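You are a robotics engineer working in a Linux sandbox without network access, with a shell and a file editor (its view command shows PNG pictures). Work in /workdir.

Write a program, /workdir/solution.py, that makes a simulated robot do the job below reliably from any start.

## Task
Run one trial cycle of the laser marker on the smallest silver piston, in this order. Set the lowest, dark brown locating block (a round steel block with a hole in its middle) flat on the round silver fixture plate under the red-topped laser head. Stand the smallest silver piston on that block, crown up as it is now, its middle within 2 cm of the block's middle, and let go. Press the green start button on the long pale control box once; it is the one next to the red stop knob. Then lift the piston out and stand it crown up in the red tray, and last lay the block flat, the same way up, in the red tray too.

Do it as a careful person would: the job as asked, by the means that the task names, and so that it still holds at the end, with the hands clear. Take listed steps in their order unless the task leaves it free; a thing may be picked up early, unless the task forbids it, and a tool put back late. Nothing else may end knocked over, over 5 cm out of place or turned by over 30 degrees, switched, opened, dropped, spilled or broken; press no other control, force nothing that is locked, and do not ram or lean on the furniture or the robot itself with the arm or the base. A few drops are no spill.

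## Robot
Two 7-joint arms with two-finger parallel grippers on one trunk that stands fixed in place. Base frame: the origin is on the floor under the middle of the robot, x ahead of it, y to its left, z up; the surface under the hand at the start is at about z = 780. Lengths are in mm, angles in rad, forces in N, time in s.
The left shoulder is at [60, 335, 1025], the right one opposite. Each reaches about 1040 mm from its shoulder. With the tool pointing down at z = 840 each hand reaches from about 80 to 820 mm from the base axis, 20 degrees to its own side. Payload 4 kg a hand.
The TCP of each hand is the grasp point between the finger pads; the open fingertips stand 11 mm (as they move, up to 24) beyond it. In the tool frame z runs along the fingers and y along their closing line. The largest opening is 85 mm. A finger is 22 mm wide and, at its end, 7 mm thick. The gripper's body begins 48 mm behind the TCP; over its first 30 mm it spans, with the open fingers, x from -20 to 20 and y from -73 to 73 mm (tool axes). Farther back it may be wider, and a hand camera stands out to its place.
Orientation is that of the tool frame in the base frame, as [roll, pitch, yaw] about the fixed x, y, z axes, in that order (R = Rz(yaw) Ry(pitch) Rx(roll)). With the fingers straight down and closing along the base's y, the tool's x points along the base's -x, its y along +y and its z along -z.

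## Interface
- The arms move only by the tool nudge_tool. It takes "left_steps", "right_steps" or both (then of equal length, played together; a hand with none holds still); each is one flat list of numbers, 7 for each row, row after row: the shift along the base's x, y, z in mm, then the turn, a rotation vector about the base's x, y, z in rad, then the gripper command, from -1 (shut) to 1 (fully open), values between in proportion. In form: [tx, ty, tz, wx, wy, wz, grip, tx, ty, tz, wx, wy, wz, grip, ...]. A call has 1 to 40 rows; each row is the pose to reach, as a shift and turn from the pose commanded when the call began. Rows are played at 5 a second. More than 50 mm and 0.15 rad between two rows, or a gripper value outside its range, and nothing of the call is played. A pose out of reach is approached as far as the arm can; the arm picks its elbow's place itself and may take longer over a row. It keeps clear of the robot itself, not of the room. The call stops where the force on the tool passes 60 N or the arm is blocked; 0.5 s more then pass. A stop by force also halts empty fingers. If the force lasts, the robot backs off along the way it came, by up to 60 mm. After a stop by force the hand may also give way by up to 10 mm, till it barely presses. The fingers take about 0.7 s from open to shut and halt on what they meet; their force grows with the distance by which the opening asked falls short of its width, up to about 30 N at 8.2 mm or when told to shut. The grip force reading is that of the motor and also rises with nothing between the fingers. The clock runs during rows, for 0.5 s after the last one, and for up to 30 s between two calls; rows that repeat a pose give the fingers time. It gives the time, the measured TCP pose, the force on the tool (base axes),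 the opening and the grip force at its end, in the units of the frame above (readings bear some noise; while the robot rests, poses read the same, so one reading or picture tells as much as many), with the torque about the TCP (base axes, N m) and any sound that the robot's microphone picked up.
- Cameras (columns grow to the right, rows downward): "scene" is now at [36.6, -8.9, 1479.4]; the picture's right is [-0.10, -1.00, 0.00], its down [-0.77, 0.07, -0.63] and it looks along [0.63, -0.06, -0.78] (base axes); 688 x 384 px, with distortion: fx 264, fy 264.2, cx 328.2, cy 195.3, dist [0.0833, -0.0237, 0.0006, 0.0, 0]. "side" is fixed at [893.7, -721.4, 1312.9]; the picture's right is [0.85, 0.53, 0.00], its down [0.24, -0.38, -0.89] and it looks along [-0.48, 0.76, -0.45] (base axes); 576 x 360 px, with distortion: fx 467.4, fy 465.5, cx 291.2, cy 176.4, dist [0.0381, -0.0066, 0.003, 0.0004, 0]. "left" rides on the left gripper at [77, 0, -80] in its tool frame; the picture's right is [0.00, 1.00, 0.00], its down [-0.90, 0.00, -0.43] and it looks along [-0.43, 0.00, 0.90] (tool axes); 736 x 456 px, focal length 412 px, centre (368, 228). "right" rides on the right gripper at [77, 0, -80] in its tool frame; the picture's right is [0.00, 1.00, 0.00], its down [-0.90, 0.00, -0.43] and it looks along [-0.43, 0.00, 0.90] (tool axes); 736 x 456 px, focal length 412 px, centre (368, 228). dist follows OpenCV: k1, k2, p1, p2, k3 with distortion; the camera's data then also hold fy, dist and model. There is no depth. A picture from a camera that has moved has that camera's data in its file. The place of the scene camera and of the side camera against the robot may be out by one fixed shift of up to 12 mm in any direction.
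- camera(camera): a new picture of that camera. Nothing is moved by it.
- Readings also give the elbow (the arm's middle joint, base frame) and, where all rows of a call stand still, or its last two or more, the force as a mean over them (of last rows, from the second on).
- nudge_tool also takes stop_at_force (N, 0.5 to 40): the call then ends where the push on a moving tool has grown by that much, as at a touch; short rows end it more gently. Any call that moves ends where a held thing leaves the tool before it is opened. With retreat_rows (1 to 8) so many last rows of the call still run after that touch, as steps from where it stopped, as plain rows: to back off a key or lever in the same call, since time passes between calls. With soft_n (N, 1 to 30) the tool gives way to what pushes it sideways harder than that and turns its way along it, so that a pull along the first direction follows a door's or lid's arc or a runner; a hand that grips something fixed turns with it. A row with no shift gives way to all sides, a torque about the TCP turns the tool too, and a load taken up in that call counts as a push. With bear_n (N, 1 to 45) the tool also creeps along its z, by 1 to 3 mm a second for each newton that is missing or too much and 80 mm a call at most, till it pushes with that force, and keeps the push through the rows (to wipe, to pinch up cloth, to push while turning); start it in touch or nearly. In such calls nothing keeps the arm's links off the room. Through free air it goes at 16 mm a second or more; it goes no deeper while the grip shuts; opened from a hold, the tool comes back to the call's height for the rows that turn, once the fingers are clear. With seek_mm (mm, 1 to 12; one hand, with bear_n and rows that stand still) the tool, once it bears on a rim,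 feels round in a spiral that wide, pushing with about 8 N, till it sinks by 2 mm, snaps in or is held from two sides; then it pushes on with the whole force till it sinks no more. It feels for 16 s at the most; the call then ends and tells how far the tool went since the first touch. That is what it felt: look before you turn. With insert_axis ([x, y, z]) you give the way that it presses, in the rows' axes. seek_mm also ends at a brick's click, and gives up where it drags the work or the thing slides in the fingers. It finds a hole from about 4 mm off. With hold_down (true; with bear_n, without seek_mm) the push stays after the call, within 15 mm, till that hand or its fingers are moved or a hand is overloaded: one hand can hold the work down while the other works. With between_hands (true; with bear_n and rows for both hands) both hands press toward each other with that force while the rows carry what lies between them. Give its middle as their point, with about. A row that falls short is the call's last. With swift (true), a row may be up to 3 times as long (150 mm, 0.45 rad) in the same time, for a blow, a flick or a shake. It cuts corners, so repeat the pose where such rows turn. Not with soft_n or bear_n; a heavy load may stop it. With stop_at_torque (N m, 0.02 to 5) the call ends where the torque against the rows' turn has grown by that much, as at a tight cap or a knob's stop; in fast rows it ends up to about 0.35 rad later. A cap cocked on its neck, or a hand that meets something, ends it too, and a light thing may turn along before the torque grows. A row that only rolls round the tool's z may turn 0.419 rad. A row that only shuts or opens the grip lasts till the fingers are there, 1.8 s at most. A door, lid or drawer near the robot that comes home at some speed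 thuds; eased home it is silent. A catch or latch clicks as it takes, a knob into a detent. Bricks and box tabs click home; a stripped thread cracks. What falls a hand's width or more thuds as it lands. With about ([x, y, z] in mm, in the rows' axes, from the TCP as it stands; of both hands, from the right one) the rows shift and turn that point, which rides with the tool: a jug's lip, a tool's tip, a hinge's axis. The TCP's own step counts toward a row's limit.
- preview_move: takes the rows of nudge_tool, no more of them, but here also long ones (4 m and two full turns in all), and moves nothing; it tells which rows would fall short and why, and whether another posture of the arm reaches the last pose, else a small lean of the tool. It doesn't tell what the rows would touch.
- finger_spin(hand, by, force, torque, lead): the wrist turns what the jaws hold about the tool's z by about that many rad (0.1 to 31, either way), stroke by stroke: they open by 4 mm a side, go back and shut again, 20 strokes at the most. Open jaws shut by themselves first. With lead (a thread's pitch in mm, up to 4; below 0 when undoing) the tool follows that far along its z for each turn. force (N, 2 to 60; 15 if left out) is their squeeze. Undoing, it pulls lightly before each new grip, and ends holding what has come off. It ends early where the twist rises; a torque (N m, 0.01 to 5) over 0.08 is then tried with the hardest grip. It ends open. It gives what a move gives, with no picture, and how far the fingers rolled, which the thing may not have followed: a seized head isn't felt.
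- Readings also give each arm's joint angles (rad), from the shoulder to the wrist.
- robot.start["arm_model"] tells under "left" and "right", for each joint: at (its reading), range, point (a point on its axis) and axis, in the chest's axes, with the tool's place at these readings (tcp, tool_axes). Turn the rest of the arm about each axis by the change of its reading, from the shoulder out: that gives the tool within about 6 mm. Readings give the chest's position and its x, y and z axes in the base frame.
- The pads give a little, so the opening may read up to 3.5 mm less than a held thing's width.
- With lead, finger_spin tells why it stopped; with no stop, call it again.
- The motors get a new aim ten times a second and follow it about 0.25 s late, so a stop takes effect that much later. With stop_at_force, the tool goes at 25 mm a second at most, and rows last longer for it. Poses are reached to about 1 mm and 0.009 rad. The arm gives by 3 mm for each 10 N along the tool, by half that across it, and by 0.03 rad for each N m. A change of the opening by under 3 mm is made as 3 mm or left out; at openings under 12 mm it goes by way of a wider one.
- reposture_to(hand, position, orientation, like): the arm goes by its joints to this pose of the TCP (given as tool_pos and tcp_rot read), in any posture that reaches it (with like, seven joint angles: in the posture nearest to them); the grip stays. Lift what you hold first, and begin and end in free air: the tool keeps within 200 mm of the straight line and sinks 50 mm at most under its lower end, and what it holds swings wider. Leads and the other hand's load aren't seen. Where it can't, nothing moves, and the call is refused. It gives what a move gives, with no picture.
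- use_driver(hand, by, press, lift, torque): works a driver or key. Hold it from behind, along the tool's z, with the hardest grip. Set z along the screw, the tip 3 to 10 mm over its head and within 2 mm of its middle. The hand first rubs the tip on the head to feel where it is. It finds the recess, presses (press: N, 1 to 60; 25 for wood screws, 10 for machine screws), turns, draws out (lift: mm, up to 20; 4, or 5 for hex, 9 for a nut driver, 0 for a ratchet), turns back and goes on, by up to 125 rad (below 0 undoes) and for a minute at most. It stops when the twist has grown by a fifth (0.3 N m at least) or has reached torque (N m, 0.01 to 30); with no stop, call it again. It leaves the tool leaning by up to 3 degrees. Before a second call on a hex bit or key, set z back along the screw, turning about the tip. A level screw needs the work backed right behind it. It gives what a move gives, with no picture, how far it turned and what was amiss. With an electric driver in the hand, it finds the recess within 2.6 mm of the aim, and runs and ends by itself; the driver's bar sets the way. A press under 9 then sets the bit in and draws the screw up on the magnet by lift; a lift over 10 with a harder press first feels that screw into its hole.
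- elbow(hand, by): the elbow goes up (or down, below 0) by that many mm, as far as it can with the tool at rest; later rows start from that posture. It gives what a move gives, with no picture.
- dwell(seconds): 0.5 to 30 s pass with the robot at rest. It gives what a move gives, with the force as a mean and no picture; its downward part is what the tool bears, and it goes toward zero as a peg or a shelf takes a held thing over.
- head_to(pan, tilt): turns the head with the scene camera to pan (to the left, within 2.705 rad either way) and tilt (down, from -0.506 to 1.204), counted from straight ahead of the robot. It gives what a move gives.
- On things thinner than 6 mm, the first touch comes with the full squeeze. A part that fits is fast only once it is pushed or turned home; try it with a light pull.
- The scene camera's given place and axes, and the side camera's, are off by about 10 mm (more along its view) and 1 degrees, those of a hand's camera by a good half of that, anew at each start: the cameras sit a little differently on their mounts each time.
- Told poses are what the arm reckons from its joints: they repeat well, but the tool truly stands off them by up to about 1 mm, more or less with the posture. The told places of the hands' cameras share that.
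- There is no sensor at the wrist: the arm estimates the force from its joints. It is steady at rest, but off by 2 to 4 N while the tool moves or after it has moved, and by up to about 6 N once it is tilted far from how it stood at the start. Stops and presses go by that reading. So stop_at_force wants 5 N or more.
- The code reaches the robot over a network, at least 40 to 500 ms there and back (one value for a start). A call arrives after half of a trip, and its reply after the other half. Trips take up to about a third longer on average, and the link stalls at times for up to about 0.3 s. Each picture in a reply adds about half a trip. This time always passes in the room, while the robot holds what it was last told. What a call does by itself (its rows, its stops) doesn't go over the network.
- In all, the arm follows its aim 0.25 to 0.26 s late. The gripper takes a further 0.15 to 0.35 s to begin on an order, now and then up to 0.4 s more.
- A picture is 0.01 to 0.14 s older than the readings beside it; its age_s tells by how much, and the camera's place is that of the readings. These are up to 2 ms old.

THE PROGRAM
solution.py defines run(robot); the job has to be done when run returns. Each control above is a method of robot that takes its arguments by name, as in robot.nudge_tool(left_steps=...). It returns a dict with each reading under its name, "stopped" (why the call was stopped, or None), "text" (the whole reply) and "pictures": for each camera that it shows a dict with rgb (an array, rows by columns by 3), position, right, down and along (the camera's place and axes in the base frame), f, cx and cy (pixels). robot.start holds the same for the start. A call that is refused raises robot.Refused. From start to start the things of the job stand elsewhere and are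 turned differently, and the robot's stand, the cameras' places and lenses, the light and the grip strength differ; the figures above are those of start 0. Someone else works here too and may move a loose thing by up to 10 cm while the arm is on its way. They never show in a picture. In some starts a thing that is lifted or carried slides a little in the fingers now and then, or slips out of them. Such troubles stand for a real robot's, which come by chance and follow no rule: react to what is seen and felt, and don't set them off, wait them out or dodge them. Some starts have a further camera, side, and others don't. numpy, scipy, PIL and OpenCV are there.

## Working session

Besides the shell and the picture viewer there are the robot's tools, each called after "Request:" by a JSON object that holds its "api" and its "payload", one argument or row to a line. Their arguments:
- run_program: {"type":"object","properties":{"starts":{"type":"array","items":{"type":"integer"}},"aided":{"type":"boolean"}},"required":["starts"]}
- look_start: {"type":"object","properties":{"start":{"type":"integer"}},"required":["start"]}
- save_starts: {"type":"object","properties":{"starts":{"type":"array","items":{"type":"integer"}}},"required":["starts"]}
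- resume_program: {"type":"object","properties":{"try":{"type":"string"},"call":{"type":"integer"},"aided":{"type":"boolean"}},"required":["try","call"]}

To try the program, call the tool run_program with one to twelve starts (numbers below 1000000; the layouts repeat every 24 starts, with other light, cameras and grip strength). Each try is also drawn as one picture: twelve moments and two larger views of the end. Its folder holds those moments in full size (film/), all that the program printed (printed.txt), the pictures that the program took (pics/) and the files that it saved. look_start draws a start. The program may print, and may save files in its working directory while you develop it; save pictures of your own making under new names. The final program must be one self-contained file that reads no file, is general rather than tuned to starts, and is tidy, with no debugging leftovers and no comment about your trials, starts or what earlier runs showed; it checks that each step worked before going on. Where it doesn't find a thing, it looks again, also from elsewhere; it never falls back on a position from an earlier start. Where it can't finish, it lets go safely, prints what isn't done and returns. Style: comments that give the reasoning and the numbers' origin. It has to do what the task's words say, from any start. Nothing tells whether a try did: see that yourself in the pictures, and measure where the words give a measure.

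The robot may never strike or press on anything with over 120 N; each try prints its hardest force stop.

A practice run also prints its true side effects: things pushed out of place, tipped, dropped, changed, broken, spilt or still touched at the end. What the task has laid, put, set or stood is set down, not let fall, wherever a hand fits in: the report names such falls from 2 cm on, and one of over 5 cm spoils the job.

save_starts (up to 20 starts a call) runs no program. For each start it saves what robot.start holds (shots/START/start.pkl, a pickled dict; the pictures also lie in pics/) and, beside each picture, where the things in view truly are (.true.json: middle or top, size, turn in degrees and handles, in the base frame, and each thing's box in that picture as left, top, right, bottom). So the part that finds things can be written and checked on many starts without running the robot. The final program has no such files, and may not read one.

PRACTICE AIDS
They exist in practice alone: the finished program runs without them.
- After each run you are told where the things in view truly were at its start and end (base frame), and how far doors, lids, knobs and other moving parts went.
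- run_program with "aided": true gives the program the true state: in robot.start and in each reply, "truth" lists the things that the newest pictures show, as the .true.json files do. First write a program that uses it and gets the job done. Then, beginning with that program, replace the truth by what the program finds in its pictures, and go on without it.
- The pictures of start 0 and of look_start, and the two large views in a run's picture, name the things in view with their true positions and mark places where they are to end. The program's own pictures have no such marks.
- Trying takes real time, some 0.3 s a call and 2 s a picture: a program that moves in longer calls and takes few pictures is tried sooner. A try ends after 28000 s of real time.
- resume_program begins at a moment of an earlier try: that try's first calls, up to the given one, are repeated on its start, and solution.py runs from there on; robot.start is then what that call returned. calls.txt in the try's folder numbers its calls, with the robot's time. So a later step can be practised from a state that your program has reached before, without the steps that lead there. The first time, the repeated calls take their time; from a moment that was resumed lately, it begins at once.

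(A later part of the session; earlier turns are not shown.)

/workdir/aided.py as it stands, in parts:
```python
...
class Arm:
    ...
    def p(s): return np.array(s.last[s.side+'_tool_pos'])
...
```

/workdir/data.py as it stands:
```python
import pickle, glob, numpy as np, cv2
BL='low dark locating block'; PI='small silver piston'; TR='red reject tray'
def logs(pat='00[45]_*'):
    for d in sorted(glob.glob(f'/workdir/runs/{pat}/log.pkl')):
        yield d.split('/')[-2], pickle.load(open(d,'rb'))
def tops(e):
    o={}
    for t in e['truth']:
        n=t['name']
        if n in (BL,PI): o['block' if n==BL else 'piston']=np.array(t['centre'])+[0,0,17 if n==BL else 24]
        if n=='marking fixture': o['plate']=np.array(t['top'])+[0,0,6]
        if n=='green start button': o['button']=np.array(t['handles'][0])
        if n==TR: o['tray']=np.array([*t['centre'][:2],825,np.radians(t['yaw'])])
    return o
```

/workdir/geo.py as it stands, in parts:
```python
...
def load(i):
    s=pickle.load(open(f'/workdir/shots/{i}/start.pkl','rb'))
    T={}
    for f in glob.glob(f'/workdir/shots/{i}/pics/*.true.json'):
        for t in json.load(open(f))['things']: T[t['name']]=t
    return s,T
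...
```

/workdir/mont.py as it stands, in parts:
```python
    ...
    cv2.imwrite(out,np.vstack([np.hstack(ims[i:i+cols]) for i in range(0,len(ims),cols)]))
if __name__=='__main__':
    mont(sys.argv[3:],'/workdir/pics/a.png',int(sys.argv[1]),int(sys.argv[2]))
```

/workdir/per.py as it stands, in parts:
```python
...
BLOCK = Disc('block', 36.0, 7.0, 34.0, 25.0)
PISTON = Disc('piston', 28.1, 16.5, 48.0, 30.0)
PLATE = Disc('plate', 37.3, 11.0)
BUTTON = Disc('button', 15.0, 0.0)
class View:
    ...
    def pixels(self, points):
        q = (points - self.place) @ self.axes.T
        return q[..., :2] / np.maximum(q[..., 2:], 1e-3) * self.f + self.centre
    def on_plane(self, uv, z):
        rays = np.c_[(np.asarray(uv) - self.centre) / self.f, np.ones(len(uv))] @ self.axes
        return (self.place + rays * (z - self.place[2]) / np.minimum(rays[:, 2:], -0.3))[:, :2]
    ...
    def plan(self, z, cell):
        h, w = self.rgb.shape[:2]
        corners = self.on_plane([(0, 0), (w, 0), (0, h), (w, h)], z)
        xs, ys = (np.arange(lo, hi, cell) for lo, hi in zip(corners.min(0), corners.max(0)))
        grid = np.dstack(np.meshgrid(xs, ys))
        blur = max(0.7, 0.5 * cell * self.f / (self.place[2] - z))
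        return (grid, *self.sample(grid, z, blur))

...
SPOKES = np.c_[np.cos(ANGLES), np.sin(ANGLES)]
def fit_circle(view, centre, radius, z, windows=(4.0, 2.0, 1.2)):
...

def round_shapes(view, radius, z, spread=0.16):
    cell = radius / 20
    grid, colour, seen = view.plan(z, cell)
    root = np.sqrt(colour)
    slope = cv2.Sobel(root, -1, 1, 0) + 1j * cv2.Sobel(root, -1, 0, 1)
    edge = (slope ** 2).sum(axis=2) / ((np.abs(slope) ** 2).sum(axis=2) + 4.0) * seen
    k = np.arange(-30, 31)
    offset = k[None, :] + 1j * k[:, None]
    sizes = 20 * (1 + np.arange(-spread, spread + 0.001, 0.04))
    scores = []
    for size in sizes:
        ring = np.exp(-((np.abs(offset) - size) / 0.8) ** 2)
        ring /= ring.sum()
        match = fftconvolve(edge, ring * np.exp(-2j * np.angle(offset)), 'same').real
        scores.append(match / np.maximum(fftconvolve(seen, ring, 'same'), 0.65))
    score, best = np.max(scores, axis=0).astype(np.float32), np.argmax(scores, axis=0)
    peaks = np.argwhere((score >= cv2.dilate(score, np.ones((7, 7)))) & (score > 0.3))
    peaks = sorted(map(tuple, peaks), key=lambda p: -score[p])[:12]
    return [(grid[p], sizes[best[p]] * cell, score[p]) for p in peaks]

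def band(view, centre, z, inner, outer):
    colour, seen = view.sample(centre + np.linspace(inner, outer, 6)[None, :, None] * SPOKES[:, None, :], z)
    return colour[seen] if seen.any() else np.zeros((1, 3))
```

```bash
cd /workdir && cat > feat.py <<'EOF'
from per import *
from data import *
import sys
K={'block':BLOCK,'piston':PISTON,'plate':PLATE,'button':BUTTON}
Z0={'block':814,'piston':828,'plate':787,'button':830}
M=pickle.load(open('mounts.pkl','rb'))
rows=[]
for n,L in logs():
    for i,e in enumerate(L):
        if e['cam']!='left': continue
        t=e['tag']
        if t.startswith(('lifted more','down','gripped','carry2 low','above')): continue
        T=tops(e); v=View(e['pic'],np.zeros(6) if t=='survey' else M[n])
        for k,D in K.items():
            if k=='plate' and not t.startswith(('survey','plate')): continue
            if k=='button' and not t.startswith(('survey','button','in tray','hover')): continue
            z=T[k][2] if k in T and k in('block','piston') else Z0[k]
            if z>v.place[2]-50: continue
            vis=None
            if k in T:
                uv=v.pixels(np.c_[T[k][:2]+D.radius*SPOKES,np.full(96,z)])
                vis=(((uv>1)&(uv<(734,454))).all(1)).mean()
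            got=False
            for c,r,s in round_shapes(v,D.radius,z):
                c2,r2,sh=fit_circle(v,c,r,z)
                q=r2/D.radius
                if sh<0.15 or not .7<q<1.3: continue
                ci,ri,si=fit_circle(v,c2,D.inner*q,z,(2.5,1.2)) if D.inner else (c2,0,0)
                ring=band(v,c2,z,(D.inner+3)*q if D.inner else 0,r2-3); out=band(v,c2,z,r2+5,r2+14); core=band(v,c2,z,0,max(D.inner-2,1)*q)
                true=k in T and np.linalg.norm(c2-T[k][:2])<(20 if t=='survey' else 7)
                got|=true
                rows.append(dict(run=n,i=i,tag=t,k=k,true=true,vis=vis,s=s,sh=sh,q=q,si=si,qi=ri/max(D.inner*q,1),di=np.linalg.norm(ci-c2),ring=np.percentile(ring,[15,50,85],axis=0),out=np.percentile(out,[15,50,85],axis=0),core=np.percentile(core,[15,50,85],axis=0),c=c2,z=z,err=(c2-T[k][:2]) if true else None,held=e['held'],uv=v.pixels(np.r_[c2,z])))
            if vis and vis>0.6 and not got: rows.append(dict(run=n,i=i,tag=t,k=k,true=None,vis=vis,uv=v.pixels(np.r_[T[k][:2],z])))
    print(n,len(rows),flush=True)
pickle.dump(rows,open('feat.pkl','wb'))
EOF
time python3 feat.py | tail -1
cat > feat2.py <<'EOF'
import pickle,numpy as np,collections
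np.set_printoptions(precision=2,suppress=True,linewidth=200)
R=pickle.load(open('feat.pkl','rb'))
for k in ('block','piston','plate','button'):
    T=[r for r in R if r['k']==k and r['true']]; Fa=[r for r in R if r['k']==k and r['true'] is not None and not r['true']]; Mi=[r for r in R if r['k']==k and r['true'] is None]
    print(k,len(T),len(Fa),'missed',collections.Counter(r['tag'][:12] for r in Mi))
    for f in ('s','sh','q','si','qi','di'):
        print('  ',f,np.percentile([r[f] for r in T],[0,2,10,50,90,100]),np.percentile([r[f] for r in Fa],[0,10,50,90,98,100]) if Fa else '')
EOF
python3 feat2.py
```

```text
005_start9 10639
block 260 4110 missed Counter({'let go small': 11, 'lifted small': 10, 'placed small': 9, 'fix small si': 9, 'over small s': 6, 'survey': 1})
   s [0.39 0.48 0.62 0.78 0.92 0.98] [0.3  0.31 0.4  0.61 0.86 0.99]
   sh [0.29 0.41 0.62 0.88 0.98 1.  ] [0.2  0.35 0.45 0.62 0.98 1.  ]
   q [0.85 0.94 0.99 1.   1.06 1.22] [0.7  0.81 0.96 1.16 1.21 1.3 ]
   si [0.   0.44 0.55 0.94 1.   1.  ] [0.   0.33 0.52 0.62 0.71 1.  ]
   qi [0.82 0.87 0.94 0.98 1.02 1.27] [0.15 0.84 1.   1.14 1.26 2.15]
   di [0.   0.02 0.07 0.28 0.96 3.51] [0.   0.17 1.08 2.07 2.88 9.16]
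piston 267 4299 missed Counter()
   s [0.4  0.54 0.63 0.86 0.98 0.99] [0.3  0.32 0.39 0.56 0.81 0.95]
   sh [0.4  0.48 0.62 0.97 1.   1.  ] [0.23 0.38 0.47 0.6  0.93 1.  ]
   q [0.77 0.88 0.98 1.   1.07 1.21] [0.7  0.81 0.97 1.18 1.24 1.3 ]
   si [0.   0.38 0.49 0.73 0.87 0.98] [0.   0.35 0.46 0.55 0.62 0.77]
   qi [0.73 0.88 0.9  0.93 0.96 1.06] [0.39 0.95 1.   1.06 1.12 1.52]
   di [0.   0.02 0.11 0.46 0.99 3.32] [ 0.    0.3   1.01  2.05  3.47 10.88]
plate 32 449 missed Counter()
   s [0.45 0.46 0.55 0.81 0.85 0.85] [0.3  0.34 0.45 0.62 0.93 0.99]
   sh [0.32 0.35 0.44 0.66 0.83 0.84] [0.27 0.33 0.43 0.64 0.94 1.  ]
   q [0.8  0.81 0.95 1.01 1.05 1.18] [0.71 0.82 1.02 1.19 1.22 1.3 ]
   si [0.3  0.37 0.49 0.95 1.   1.  ] [0.   0.   0.46 0.55 0.65 0.73]
   qi [0.9  0.92 1.05 1.07 1.09 1.46] [0.22 0.9  1.   1.09 1.16 1.28]
   di [0.17 0.19 0.23 1.53 2.86 7.88] [0.   0.   1.12 2.27 3.17 8.44]
button 45 1131 missed Counter()
   s [0.54 0.55 0.87 0.94 0.97 0.97] [0.33 0.4  0.52 0.64 0.85 0.93]
   sh [0.5  0.5  0.69 0.85 1.   1.  ] [0.28 0.39 0.47 0.61 0.77 1.  ]
   q [0.95 0.96 0.99 1.   1.05 1.07] [0.71 0.78 0.83 1.13 1.24 1.3 ]
   si [0. 0. 0. 0. 0. 0.] [0. 0. 0. 0. 0. 0.]
   qi [0. 0. 0. 0. 0. 0.] [0. 0. 0. 0. 0. 0.]
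   di [0. 0. 0. 0. 0. 0.] [0. 0. 0. 0. 0. 0.]
real	3m52.930s
user	3m46.498s
sys	0m5.260s
```

```bash
cd /workdir && cat > feat3.py <<'EOF'
import pickle,numpy as np,collections
np.set_printoptions(precision=2,suppress=True,linewidth=200)
R=pickle.load(open('feat.pkl','rb'))
def F(r):
    g=r['ring'][1]; o=r['out'][1]; c=r['core'][1]
    return dict(lum=g.mean(),rg=g[0]/g[1],rb=g[0]/g[2],gb=g[1]/g[2],even=r['ring'][0].mean()/r['ring'][2].mean(),olum=o.mean()/g.mean(),org=o[0]/o[1],core=c.mean()/g.mean(),coreeven=r['core'][0].mean()/r['core'][2].mean())
for k in ('block','piston','plate','button'):
    T=[r for r in R if r['k']==k and r['true'] and 0.85<r['q']<1.15 and not (k=='block' and 'small' in r['tag'] and r['tag'].startswith(('let go','lifted','placed','fix','over s')))]
    print(k,len(T))
    for f in F(T[0]):
        print('  ',f,np.percentile([F(r)[f] for r in T],[0,2,10,50,90,98,100]))
    for r in sorted(T,key=lambda r:r['s'])[:6]: print('    low',r['run'],r['i'],r['tag'][:14],round(r['s'],2),round(r['sh'],2),round(r['vis'],2))
EOF
python3 feat3.py
```

```text
block 234
   lum [ 49.    57.79  66.91  85.11 107.5  127.07 171.07]
   rg [1.1  1.13 1.16 1.21 1.26 1.3  1.31]
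   rb [1.1  1.16 1.25 1.37 1.46 1.61 1.63]
   gb [1.   1.03 1.07 1.13 1.17 1.24 1.24]
   even [0.37 0.54 0.67 0.86 0.93 0.95 0.95]
   olum [0.42 0.66 0.82 1.13 1.79 2.15 2.52]
   org [0.53 0.56 0.59 0.89 2.03 2.34 2.86]
   core [0.   0.07 0.11 0.23 1.7  3.06 3.79]
   coreeven [nan nan nan nan nan nan nan]
    low 004_start0 57 lost 0.48 0.81 1.0
    low 005_start7 1 survey 0.58 0.6 0.28
    low 005_start2 70 carry low dark 0.59 0.63 0.59
    low 005_start9 10 carry low dark 0.6 0.55 0.7
    low 005_start11 19 lost 0.61 0.55 0.82
    low 005_start11 29 carry low dark 0.61 0.55 0.7
piston 260
   lum [ 67.16  98.35 132.18 207.49 253.4  254.47 254.66]
   rg [0.92 0.94 0.96 0.99 1.02 1.06 1.07]
   rb [0.84 0.89 0.94 1.   1.05 1.14 1.18]
   gb [0.91 0.94 0.96 1.   1.04 1.08 1.11]
   even [0.11 0.2  0.33 0.56 0.85 0.99 1.  ]
   olum [0.24 0.26 0.31 0.42 0.67 0.87 1.35]
   org [0.52 0.55 0.58 0.89 2.34 2.96 3.26]
   core [0.13 0.26 0.54 0.8  1.1  1.26 1.39]
   coreeven [0.17 0.36 0.49 0.59 0.67 0.85 0.96]
    low 005_start12 4 hover low dark 0.4 0.71 0.75
    low 005_start8 1 survey 0.42 0.41 1.0
    low 005_start5 52 let go low dar 0.43 0.4 0.25
    low 005_start11 25 low low dark l 0.51 0.53 0.35
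    low 005_start3 59 let go low dar 0.55 0.48 0.36
    low 005_start2 1 survey 0.56 0.62 1.0
plate 28
   lum [132.93 134.23 148.85 164.6  196.51 236.28 254.5 ]
   rg [0.92 0.92 0.95 0.99 1.02 1.05 1.05]
   rb [0.83 0.83 0.9  0.99 1.03 1.13 1.13]
   gb [0.9  0.9  0.95 1.   1.02 1.08 1.08]
   even [0.88 0.88 0.89 0.92 0.95 0.96 0.96]
   olum [1.   1.07 1.19 1.22 1.26 1.29 1.3 ]
   org [0.93 0.93 0.96 1.   1.02 1.07 1.07]
   core [0.87 0.89 0.91 0.96 0.99 1.   1.  ]
   coreeven [0.86 0.87 0.88 0.91 0.92 0.96 0.99]
    low 005_start12 1 survey 0.63 0.77 0.46
    low 004_start0 1 survey 0.64 0.67 0.47
    low 005_start11 1 survey 0.71 0.69 1.0
    low 005_start8 1 survey 0.72 0.83 0.42
    low 005_start6 1 survey 0.72 0.62 1.0
    low 005_start9 1 survey 0.73 0.58 1.0
button 45
   lum [ 84.85  85.85  95.68 118.04 158.07 180.13 193.15]
   rg [0.17 0.17 0.19 0.37 0.49 0.58 0.59]
   rb [0.32 0.32 0.37 0.62 0.81 0.85 0.86]
   gb [1.45 1.47 1.52 1.71 1.95 2.02 2.04]
   even [0.76 0.78 0.79 0.89 0.93 0.95 0.96]
   olum [1.32 1.41 1.61 2.04 2.38 2.45 2.53]
   org [0.94 0.94 0.98 1.   1.02 1.02 1.06]
   core [0.   0.   0.99 1.   1.   1.02 1.03]
   coreeven [nan nan nan nan nan nan nan]
    low 005_start8 2 survey 0.54 0.5 0.05
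    low 005_start11 81 in tray low da 0.55 0.5 0.33
    low 005_start12 53 in tray low da 0.72 0.73 0.46
    low 004_start21 42 in tray small  0.82 0.82 0.51
    low 005_start3 2 survey 0.84 0.78 0.75
    low 005_start6 2 survey 0.9 0.87 0.68/workdir/feat3.py:6: RuntimeWarning: invalid value encountered in scalar divide
  return dict(lum=g.mean(),rg=g[0]/g[1],rb=g[0]/g[2],gb=g[1]/g[2],even=r['ring'][0].mean()/r['ring'][2].mean(),olum=o.mean()/g.mean(),org=o[0]/o[1],core=c.mean()/g.mean(),coreeven=r['core'][0].mean()/r['core'][2].mean())
```

```bash
cd /workdir && cat > gal.py <<'EOF'
import pickle,numpy as np,cv2
from data import *
R=pickle.load(open('feat.pkl','rb')); LL=dict(logs())
def crop(r,txt='',h=90):
    im=LL[r['run']][r['i']]['pic']['rgb'][...,::-1]; u,v=r['uv']
    c=cv2.getRectSubPix(np.ascontiguousarray(im),(2*h,2*h),(float(u),float(v))); c=cv2.resize(c,(180,180))
    cv2.putText(c,f"{r['run'][9:]} {r['i']} {r['tag'][:8]}",(2,12),0,0.42,(0,255,255),1); cv2.putText(c,txt,(2,175),0,0.42,(0,255,255),1); return c
def sheet(C,n=10):
    while len(C)%n: C.append(np.zeros_like(C[0]))
    cv2.imwrite('pics/a.png',np.vstack([np.hstack(C[i:i+n]) for i in range(0,len(C),n)]))
if __name__=='__main__':
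    C=[crop(r,f"{r['s']:.2f} q{r['q']:.2f}",110) for r in R if r['k']=='plate' and r['true'] and r['tag']=='plate'][:20]
    P=[r for r in R if r['k']=='piston' and r['true'] and r['vis']>0.7]
    C+=[crop(r,f"{r['s']:.2f} L{r['ring'][1].mean():.0f}",130) for r in sorted(P,key=lambda r:r['ring'][1].mean())[:10]]
    C+=[crop(r,f"{r['s']:.2f} q{r['q']:.2f}") for r in sorted(P,key=lambda r:r['s'])[:10]]
    B=[r for r in R if r['k']=='block' and r['true'] and r['vis']>0.7 and r['tag'].startswith(('hover','survey'))]
    C+=[crop(r,f"{r['s']:.2f} q{r['q']:.2f}") for r in sorted(B,key=lambda r:r['ring'][1][0]/r['ring'][1][2])[:5]]
    sheet(C)
EOF
python3 gal.py
```

```text
(no output)
```

View /workdir/pics/a.png

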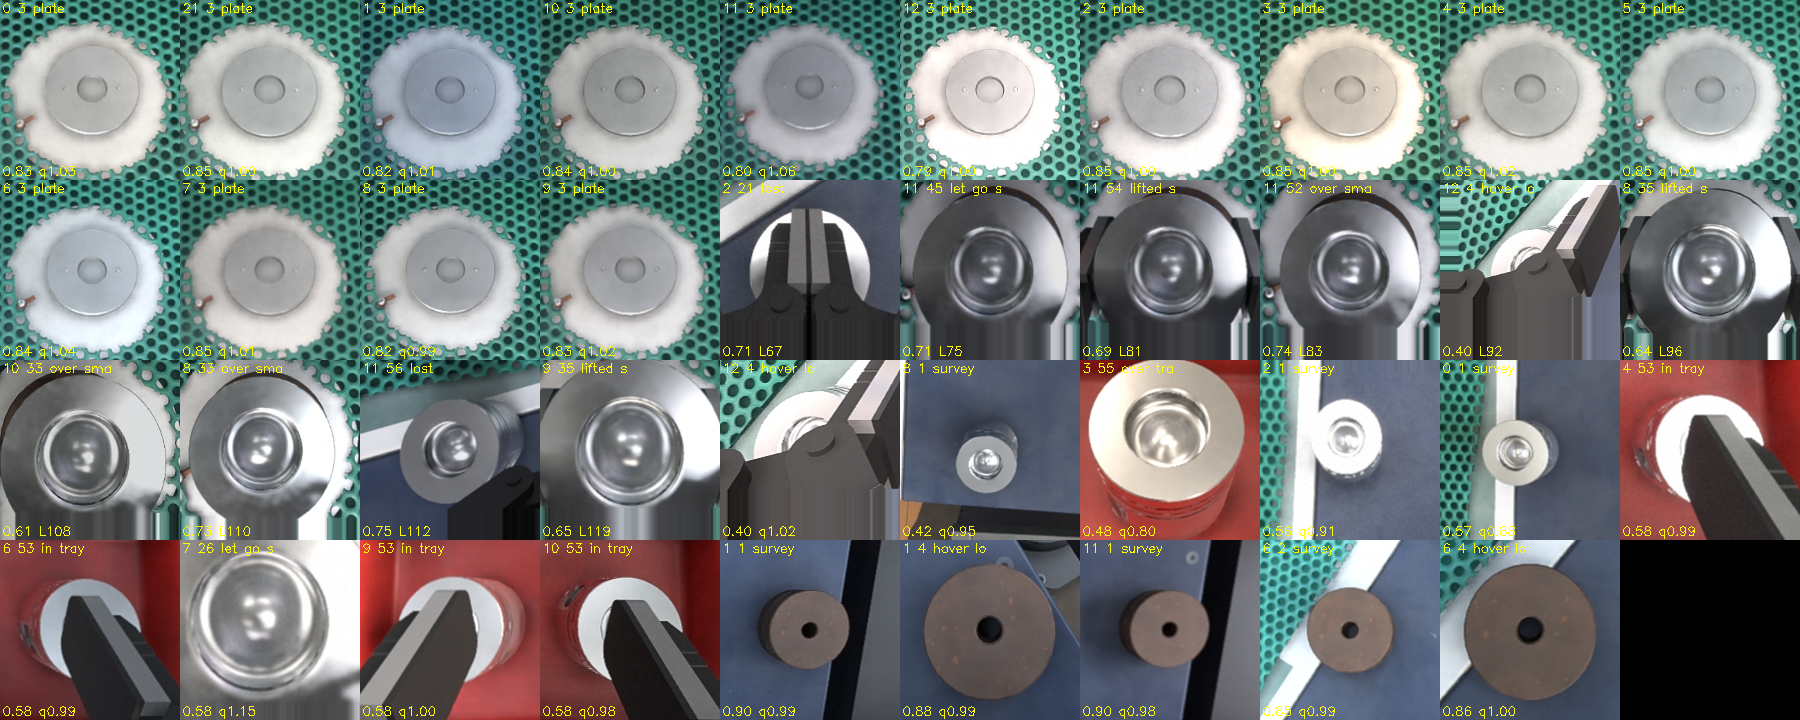

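```bash
cd /workdir && python3 - <<'EOF'
s=open('per.py').read()
a=s.index('def round_shapes'); b=s.index('def band')
s=s[:a]+'''def round_shapes(view, disc, z, spread=0.16):
    cell = disc.radius / 22
    grid, colour, seen = view.plan(z, cell)
    root = np.sqrt(colour)
    slope = cv2.Sobel(root, -1, 1, 0) + 1j * cv2.Sobel(root, -1, 0, 1)
    edge = (slope ** 2).sum(axis=2) / ((np.abs(slope) ** 2).sum(axis=2) + 4.0) * seen
    offset = np.arange(-32, 33)[None, :] + 1j * np.arange(-32, 33)[:, None]
    def ringness(radius):
        ring = np.exp(-((np.abs(offset) - radius / cell) / 0.8) ** 2)
        ring /= ring.sum()
        match = fftconvolve(edge, ring * np.exp(-2j * np.angle(offset)), 'same').real
        return match / np.maximum(fftconvolve(seen, ring, 'same'), 0.65)
    scales = 1 + np.arange(-spread, spread + 0.001, 0.04)
    O=np.array([ringness(s*disc.radius) for s in scales]); I=np.array([ringness(s*disc.inner) for s in scales]) if disc.inner else O
    scores=np.sqrt(np.maximum(O,0)*np.maximum(I,0))
    score, best = np.max(scores, axis=0).astype(np.float32), np.argmax(scores, axis=0)
    peaks = np.argwhere((score >= cv2.dilate(score, np.ones((15, 15)))) & (score > 0.3))
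    peaks = sorted(map(tuple, peaks), key=lambda p: -score[p])[:6]
    return [(grid[p], scales[best[p]] * disc.radius, (score[p],O[best[p]][p],I[best[p]][p])) for p in peaks]

'''+s[b:]
s=s.replace("28.1, 16.5","28.1, 15.8").replace("37.3, 11.0","37.3, 11.7")
open('per.py','w').write(s)
s=open('feat.py').read()
s=s.replace("round_shapes(v,D.radius,z)","round_shapes(v,D,z)").replace("s=s,sh","s=s[0],so=s[1],sin=s[2],sh").replace("c2,r2,sh=fit_circle(v,c,r,z)","c2,r2,sh=fit_circle(v,c,r,z,(2.5,1.2))")
open('feat.py','w').write(s)
s=open('feat2.py').read().replace("('s','sh','q','si','qi','di')","('s','so','sin','sh','q')")
open('feat2.py','w').write(s)
EOF
time python3 feat.py | tail -1; python3 feat2.py
```

```text
005_start9 3865
block 256 1471 missed Counter({'fix small si': 10, 'let go small': 10, 'over small s': 9, 'placed small': 6, 'lifted small': 5, 'lost': 1, 'survey': 1})
   s [0.34 0.37 0.56 0.85 0.94 0.97] [0.3  0.31 0.36 0.54 0.66 0.8 ]
   so [0.26 0.4  0.59 0.79 0.92 0.98] [0.11 0.22 0.35 0.65 0.86 0.98]
   sin [0.26 0.32 0.55 0.93 0.97 0.99] [0.15 0.29 0.42 0.59 0.69 0.92]
   sh [0.38 0.4  0.66 0.88 0.99 1.  ] [0.2  0.33 0.44 0.69 1.   1.  ]
   q [0.88 0.91 0.98 1.   1.03 1.22] [0.72 0.83 0.97 1.17 1.19 1.26]
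piston 254 1017 missed Counter()
   s [0.31 0.38 0.58 0.78 0.87 0.92] [0.3  0.31 0.35 0.52 0.61 0.79]
   so [0.34 0.48 0.58 0.85 0.97 0.99] [0.16 0.25 0.35 0.5  0.65 0.93]
   sin [0.25 0.3  0.55 0.71 0.81 0.87] [0.2  0.28 0.39 0.59 0.75 0.94]
   sh [0.44 0.63 0.81 0.98 1.   1.  ] [0.25 0.35 0.44 0.54 0.68 0.96]
   q [0.86 0.97 0.98 1.   1.01 1.08] [0.71 0.81 0.95 1.15 1.2  1.29]
plate 28 199 missed Counter()
   s [0.42 0.43 0.6  0.73 0.79 0.79] [0.3  0.31 0.36 0.55 0.61 0.72]
   so [0.5  0.53 0.61 0.71 0.81 0.82] [0.17 0.24 0.35 0.69 0.88 0.97]
   sin [0.31 0.35 0.59 0.7  0.78 0.79] [0.16 0.28 0.38 0.63 0.77 0.91]
   sh [0.38 0.38 0.44 0.56 0.76 0.85] [0.23 0.31 0.4  0.68 0.95 1.  ]
   q [0.97 0.97 0.99 1.04 1.05 1.12] [0.77 0.83 1.06 1.17 1.2  1.21]
button 44 554 missed Counter()
   s [0.54 0.55 0.86 0.94 0.97 0.97] [0.35 0.43 0.55 0.75 0.89 0.93]
   so [0.54 0.55 0.86 0.94 0.97 0.97] [0.35 0.43 0.55 0.75 0.89 0.93]
   sin [0.54 0.55 0.86 0.94 0.97 0.97] [0.35 0.43 0.55 0.75 0.89 0.93]
   sh [0.5  0.51 0.69 0.85 1.   1.  ] [0.3  0.4  0.49 0.71 0.81 0.99]
   q [0.96 0.96 0.99 1.   1.05 1.07] [0.73 0.78 0.84 1.13 1.23 1.29]
real	2m43.459s
user	2m37.340s
sys	0m6.289s
```

```bash
cd /workdir && cat > feat4.py <<'EOF'
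from gal import *
def ok(r):
    g=r['ring'][1]+1; o=r['out'][1]+1; k=r['k']
    neutral=lambda c:c.max()<1.25*c.min()
    if k=='block': return 1.06<g[0]/g[1]<1.5 and g[0]>1.05*g[2] and g[1]<160
    if k=='piston': return neutral(g) and r['ring'][2].mean()>100
    if k=='plate': return neutral(g) and neutral(o) and g.mean()>90 and o.mean()>=g.mean()
    if k=='button': return g[1]>1.3*max(g[0],g[2]) and neutral(o) and o.mean()>g.mean()
C=[]
for k in ('block','piston','plate','button'):
    T=[r for r in R if r['k']==k and r['true'] and not (k=='block' and 'small' in r['tag'] and r['tag'].startswith(('let go','lifted','placed','fix','over s')))]; Fa=[r for r in R if r['k']==k and r['true'] is not None and not r['true'] and ok(r)]
    print(k,len(T),'fail colour',[(r['run'],r['i'],r['tag'][:9]) for r in T if not ok(r)],'false',len(Fa))
    C+=[crop(r,f"F {k[:2]} {r['s']:.2f} {r['so']:.2f} {r['sh']:.2f} q{r['q']:.2f}") for r in sorted(Fa,key=lambda r:-r['s'])[:10 if k!='piston' else 20]]
    C+=[crop(r,f"T {k[:2]} {r['s']:.2f} {r['so']:.2f} {r['sh']:.2f} q{r['q']:.2f}") for r in sorted([r for r in T if r['vis']>.75 and not r['tag'].startswith('in tray low')],key=lambda r:r['s'])[:10 if k in('piston','block') else 5]]
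sheet(C)
EOF
python3 feat4.py
```

```text
block 229 fail colour [('005_start12', 1, 'survey')] false 78
piston 254 fail colour [] false 385
plate 28 fail colour [] false 3
button 44 fail colour [] false 0
```

View /workdir/pics/a.png

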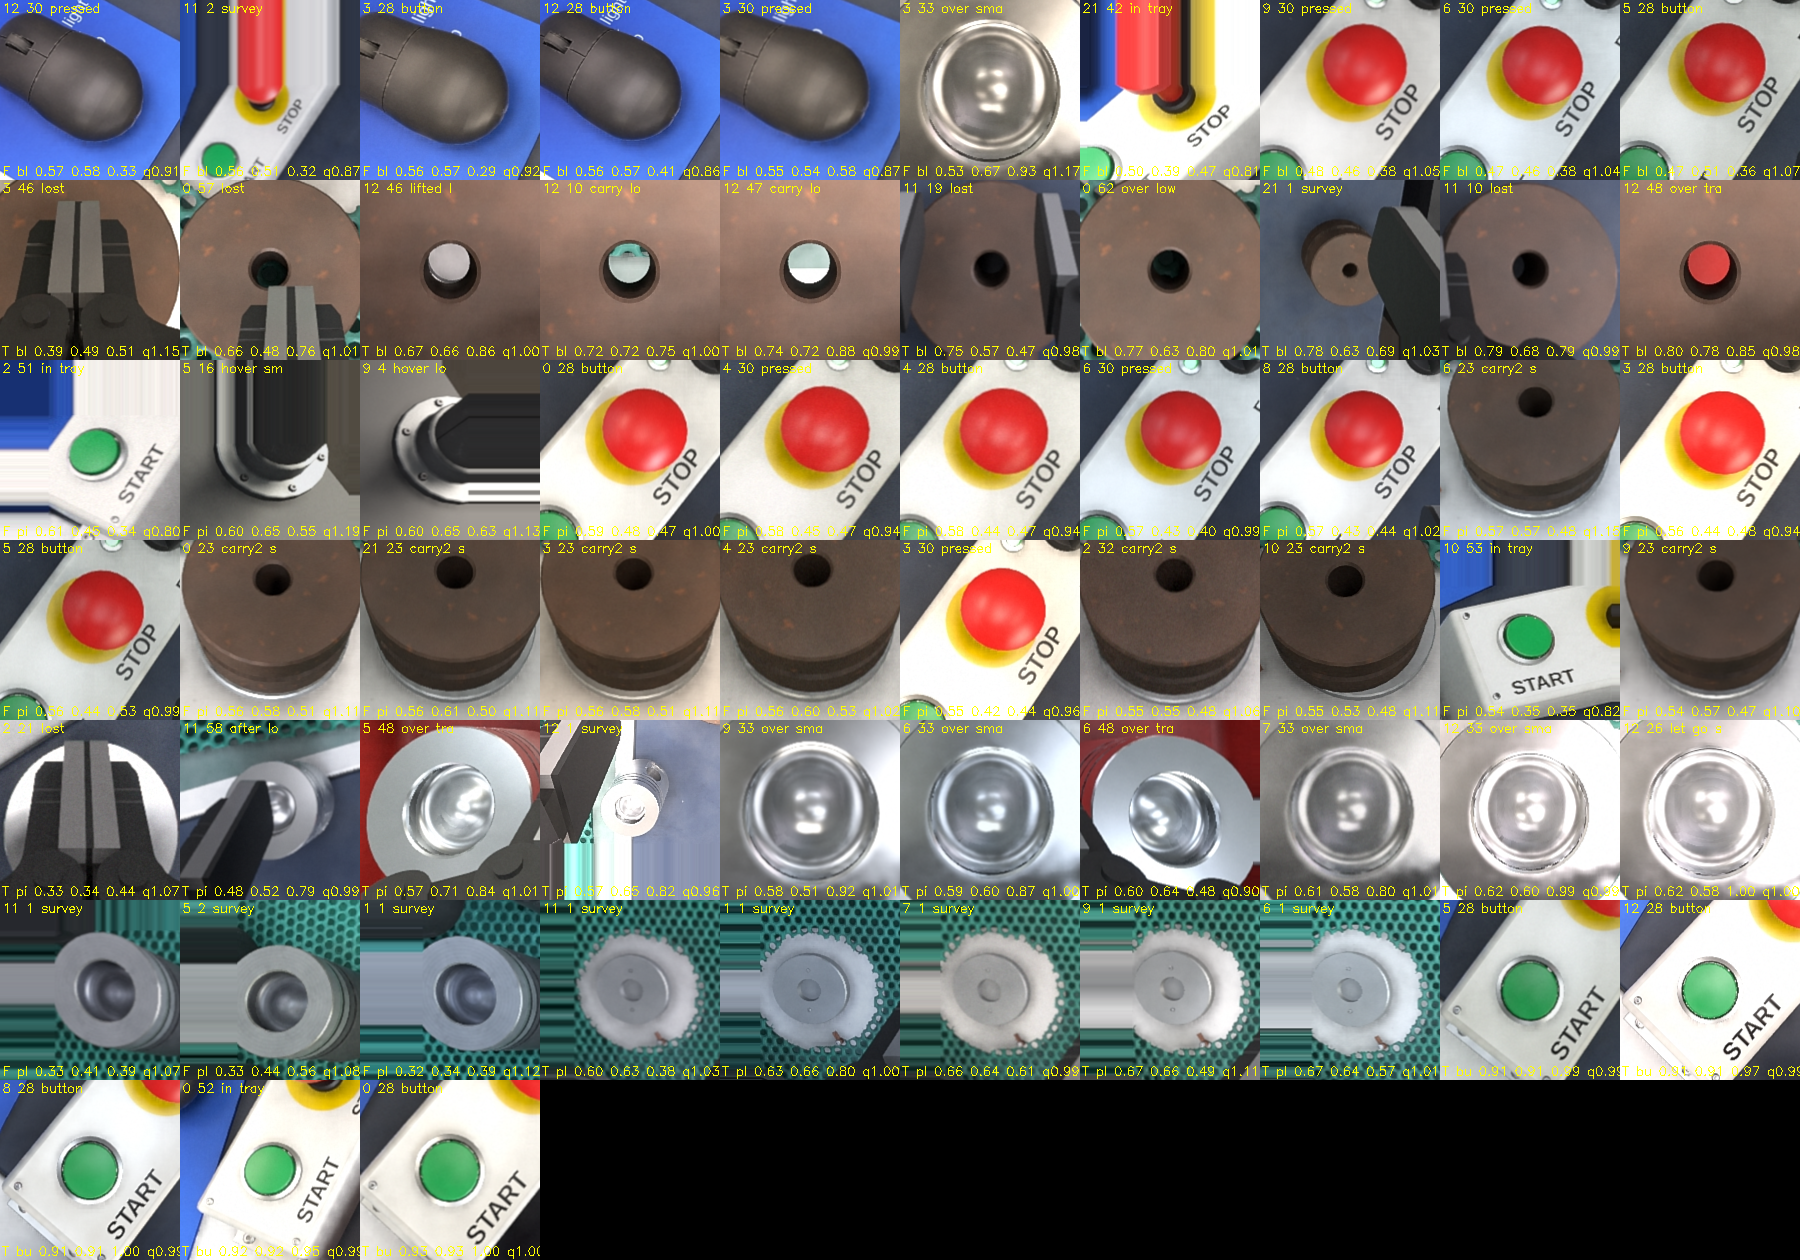

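```bash
cd /workdir && cat >> per.py <<'EOF'

BENCH=780.; RIM=825.
TRAY_HALF=np.array([110.,65.]); INSET=[4.]; CORNER=[12.]
def tray_gap(xy, tray):
    c, s = np.cos(tray[2]), np.sin(tray[2])
    q = np.abs((xy - tray[:2]) @ np.array([[c, -s], [s, c]])) - (TRAY_HALF - CORNER[0])
    return np.linalg.norm(np.maximum(q, 0), axis=-1) + np.minimum(q.max(axis=-1), 0) - CORNER[0]
def is_red(colour):
    return colour[..., 0] > 1.55 * colour[..., 1:].max(axis=-1) + 8
def behind_hand(uv, holding):
    aside = np.abs(uv[..., 0] - 368)
    return (uv[..., 1] > 270) & (aside > 110) | (uv[..., 1] > 190) & (aside < 240) & holding
def find_tray(view, holding=False):
    cell = 4.0
    grid, colour, seen = view.plan(RIM, cell)
    red = is_red(colour) & seen
    other = seen & ~red & ~behind_hand(view.pixels(np.dstack([grid, np.full(seen.shape, RIM)])), holding)
    if red.sum() * cell ** 2 < 4000:
        return None
    local = np.dstack(np.meshgrid(*[np.arange(-33, 34) * cell] * 2))
    fits = []
    for yaw in np.arange(0, np.pi, np.pi / 36):
        score = fftconvolve(red - 1.0 * other, tray_gap(local, np.array([0, 0, yaw])) < 0, 'same')
        fits.append((score.max(), *grid.reshape(-1, 2)[score.argmax()], yaw))
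    tray = np.array(max(fits)[1:])
    mask = is_red(cv2.GaussianBlur(view.rgb, (0, 0), 1)).astype(np.uint8)
    uv = max(cv2.findContours(mask, cv2.RETR_EXTERNAL, cv2.CHAIN_APPROX_NONE)[0], key=cv2.contourArea)[::3, 0]
    uv = uv[((uv > 2) & (uv < np.array(mask.shape[::-1]) - 3)).all(axis=1) & ~behind_hand(uv, holding)]
    if len(uv)<20: return tray,False,(0,0,0)
    levels = [(view.on_plane(uv, RIM - depth), INSET[0]*depth/45) for depth in (0, 22, 45)]
    def misfit(pose):
        return np.min([tray_gap(xy, pose) + inset for xy, inset in levels], axis=0)
    for scale in (6, 1.5):
        tray = least_squares(misfit, tray, loss='cauchy', f_scale=scale, x_scale=(1, 1, 0.01)).x
    on = np.abs(misfit(tray)) < 3
    along = np.abs((levels[0][0][on] - tray[:2]) @ (np.cos(tray[2]), np.sin(tray[2])))
    ends=(along > TRAY_HALF[0] - 4).sum(); sides=(along < TRAY_HALF[0] - 15).sum()
    return tray, on.mean()>0.6 and min(ends,sides)>15, (on.mean(),ends,sides,np.median(misfit(tray)))
EOF
cat > ttray.py <<'EOF'
from per import *
from data import *
import collections
np.set_printoptions(precision=1,suppress=True,linewidth=200)
M=pickle.load(open('mounts.pkl','rb'))
S=collections.defaultdict(list)
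for n,L in logs():
    for i,e in enumerate(L):
        t=e['tag']
        if e['cam']!='left' or not t.startswith(('survey','over tray','in tray','button','carry small')): continue
        T=tops(e); v=View(e['pic'],M[n]); r=find_tray(v,e['held'])
        if r is None: S[t[:12]].append(None); continue
        if 'tray' not in T: print('no tray truth',n,i,t,r); continue
        err=np.r_[r[0][:2]-T['tray'][:2],np.degrees((r[0][2]-T['tray'][3]+np.pi/2)%np.pi-np.pi/2)]
        S[t[:12]].append((r[1],np.abs(err).max(),r[2][-1]))
        if (r[1] and np.abs(err).max()>3) or (not r[1] and t.startswith(('over','in'))): print(n,i,t[:14],r[1],err,np.round(r[2],2))
for k,v in S.items():
    g=[x for x in v if x and x[0]]; u=[x for x in v if x and not x[0]]
    print(k,len(v),'sure',len(g),np.percentile([x[1] for x in g],[50,100]) if g else '', np.median([x[2] for x in g]) if g else '','unsure',np.array([x[1] for x in u]))
EOF
time python3 ttray.py
```

```text
004_start0 47 over tray smal True [ 3.8 -4.6  0.3] [ 1.  27.  53.   0.1]
004_start0 52 in tray small  True [ 4.1 -4.5  0.3] [ 0.8 40.  56.   0.2]
004_start0 66 over tray low  False [-4.  -3.5  0.2] [  1.  11. 169.   0.]
004_start0 71 in tray low da True [-2.6 -3.8  0.1] [  0.8  22.  109.    0. ]
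004_start21 2 survey True [0.  4.3 0.5] [ 0.7 43.  63.   0.3]
004_start21 37 over tray smal True [ 3.6 -8.3 -0.1] [ 1.  25.  42.   0.1]
004_start21 42 in tray small  True [ 0.9 -5.9 -0.1] [ 1.  33.  53.   0.1]
004_start21 48 over tray low  False [7.7 1.5 0.5] [  1.  10. 164.  -0.]
004_start21 53 in tray low da True [3.9 1.2 0.4] [  0.9  19.  111.    0.1]
005_start10 1 survey True [53.8 29.5 88.9] [ 0.9 22.  40.  -0. ]
005_start10 2 survey True [ 1.7 -4.  -0.2] [ 0.7 43.  30.   0.5]
005_start10 37 over tray smal True [ 1.9 -3.7 -0.2] [ 1. 23. 42.  0.]
005_start10 42 in tray small  True [ 2.  -4.1 -0.1] [ 0.9 39.  54.   0.1]
005_start10 48 over tray low  False [4.2 1.2 0.1] [  1.  10. 162.   0.]
005_start10 53 in tray low da True [4.1 1.2 0.1] [  0.9  21.  110.    0. ]
005_start11 2 survey True [ 5.6  0.3 -0.5] [ 0.7 50.  76.   0.5]
005_start11 65 over tray smal False [ 3.3 -3.2 -2. ] [0 0 0]
005_start11 70 in tray small  False [ 0.5 -4.  -0.5] [ 0.9 68.  13.   0.1]
005_start11 76 over tray low  False [ 72.2 -90.4   0. ] [ 0.5  0.  61.   0.7]
005_start11 81 in tray low da True [ 0.4 -4.6 -0.5] [ 0.7 64.  55.   0.5]
005_start12 37 over tray smal False [ 1.9 -2.6  0.1] [  1.  106.    0.   -0.1]
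005_start12 42 in tray small  False [-0.2 -4.7  0. ] [ 0.8 70.  12.   0.1]
005_start12 48 over tray low  False [ 0.6  7.3 -5.9] [ 0.5  0.  55.   3. ]
005_start12 53 in tray low da False [ 0.2  4.4 -0.1] [ 0.5 74.  64.   1.6]
005_start2 2 survey True [4.7 1.8 0.2] [ 0.7 49.  75.   0.3]
005_start2 46 over tray smal True [ 0.8 -5.4  0.1] [ 1. 27. 45.  0.]
005_start2 51 in tray small  True [ 0.8 -4.8  0.2] [ 0.9 37.  52.   0.1]
005_start2 71 over tray low  False [5.  0.6 0.3] [  1.  10. 169.  -0.]
005_start2 76 in tray low da True [4.3 0.6 0.3] [  0.9  20.  113.    0.1]
005_start3 37 over tray smal False [ 2.5 -5.3  0.4] [  0.9 114.    0.   -0. ]
005_start3 42 in tray small  False [ 1.9 -5.5  0.4] [ 0.8 73.  12.   0.2]
005_start3 55 over tray low  False [-26.   24.5  -1.2] [ 0.3 11.  46.   0.2]
005_start3 60 in tray low da True [ 2.1 -6.1  0.6] [ 0.7 70.  62.   0.6]
005_start4 37 over tray smal True [-0.3 -5.  -0.6] [ 1. 30. 73.  0.]
005_start4 42 in tray small  True [-0.7 -4.3 -0.5] [ 0.9 44.  61.   0.1]
005_start4 48 over tray low  True [ 4.6 -0.7 -0.2] [  0.9  16.  175.   -0.1]
005_start4 53 in tray low da True [ 3.6 -0.2 -0.1] [  0.8  25.  114.    0. ]
005_start5 2 survey True [-11.4 -62.4 -89.9] [ 1.  51.  48.   0.1]
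005_start5 37 over tray smal False [ 2.7 -3.1  0.5] [  1. 107.   0.  -0.]
005_start5 42 in tray small  True [ 4.3 -1.7  0.4] [ 0.9 71.  16.   0.1]
005_start5 48 over tray low  False [-4.8  1.2  0.6] [  1.   9. 163.  -0.]
005_start5 53 in tray low da True [-3.6  0.1  0.6] [  0.8  20.  106.   -0. ]
005_start6 2 survey True [-3.3  1.3  0. ] [ 0.8 48.  62.   0.3]
005_start6 37 over tray smal True [ 1.5 -4.5 -0. ] [ 1.  25.  39.   0.1]
005_start6 42 in tray small  True [ 1.4 -4.   0.1] [ 0.8 40.  50.   0.2]
005_start6 48 over tray low  False [4.2 1.8 0.1] [  1.  11. 164.   0.]
005_start6 53 in tray low da True [3.6 1.3 0.1] [  0.8  23.  107.    0.1]
005_start7 2 survey True [ 1.8 -5.1 -0.2] [ 0.9 37.  67.   0. ]
005_start7 37 over tray smal False [-41.7 -49.2  89.8] [  1.    3.  100.    0.1]
005_start7 42 in tray small  False [ 2.8 -4.5  0.1] [ 0.8 70.  10.   0.1]
005_start7 48 over tray low  False [-8.9  0.8  9.3] [ 0.4  2.  43.   4.1]
005_start7 53 in tray low da True [-4.9 -6.2  0. ] [ 0.7 65.  60.   0.3]
005_start8 37 over tray smal False [ 2.  -3.2  0.2] [  1.  100.    0.   -0.1]
005_start8 42 in tray small  False [ 1.  -3.7  0.2] [ 0.9 70.   8.   0.1]
005_start8 48 over tray low  False [ 93.4 -61.7  -5.4] [ 0.6  0.  61.   2.7]
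005_start8 53 in tray low da True [ 3.9  1.4 -0.1] [ 0.7 65.  57.   0.7]
005_start9 37 over tray smal True [ 2.2 -5.  -0.1] [ 1. 28. 57.  0.]
005_start9 42 in tray small  True [ 2.1 -4.6  0.2] [ 0.8 41.  57.   0.1]
005_start9 48 over tray low  False [-4.6 -3.2 -0.2] [  1.  14. 168.  -0.]
005_start9 53 in tray low da True [-3.7 -2.7 -0.3] [  0.8  22.  110.    0. ]
survey 28 sure 10 [ 4.5 89.9] 0.18970846736816327 unsure [5.7 3.6 5.7 3.3 3.  4. ]
carry small  28 sure 0   unsure []
button 14 sure 0   unsure [53.7]
over tray sm 13 sure 7 [5.  8.3] 0.04377445529562607 unsure [ 3.3  2.6  5.3  3.1 89.8  3.2]
in tray smal 13 sure 8 [4.4 5.9] 0.1207493650089475 unsure [4.  4.7 5.5 4.5 3.7]
over tray lo 13 sure 1 [4.6 4.6] -0.04540860957246906 unsure [ 4.   7.7  4.2 90.4  7.3  5.  26.   4.8  4.2  9.3 93.4  4.6]
in tray low  13 sure 12 [3.9 6.2] 0.052795497360982324 unsure [4.4]
real	0m5.145s
user	0m5.037s
sys	0m0.264s
```

```bash
cd /workdir && cat > ttray2.py <<'EOF'
from per import *
import per
from data import *
M=pickle.load(open('mounts.pkl','rb'))
D=[]
for n,L in logs():
    for i,e in enumerate(L):
        t=e['tag']
        if e['cam']!='left' or not t.startswith(('survey','over tray s','in tray')): continue
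        T=tops(e); v=View(e['pic'],M[n])
        if 'tray' not in T: continue
        mask = is_red(cv2.GaussianBlur(v.rgb, (0, 0), 1)).astype(np.uint8)
        if mask.sum()<9000: continue
        uv = max(cv2.findContours(mask, cv2.RETR_EXTERNAL, cv2.CHAIN_APPROX_NONE)[0], key=cv2.contourArea)[::3, 0]
        uv = uv[((uv > 2) & (uv < np.array(mask.shape[::-1]) - 3)).all(axis=1) & ~behind_hand(uv, e['held'])]
        D.append(([v.on_plane(uv,825-d) for d in (0,22,45)],T['tray'][[0,1,3]]))
def res(p):
    per.TRAY_HALF[:]=p[:2]; per.CORNER[0]=p[2]
    return np.concatenate([np.min([tray_gap(xy,t)+p[3]*k/2 for k,xy in enumerate(l)],axis=0) for l,t in D])
s=least_squares(res,[113,68,12,6],loss='cauchy',f_scale=1); print(s.x,np.median(np.abs(s.fun)))
EOF
python3 ttray2.py
```

```text
[113.69436055  68.43574032  13.51954203   6.10370819] 0.5753775945592583
```

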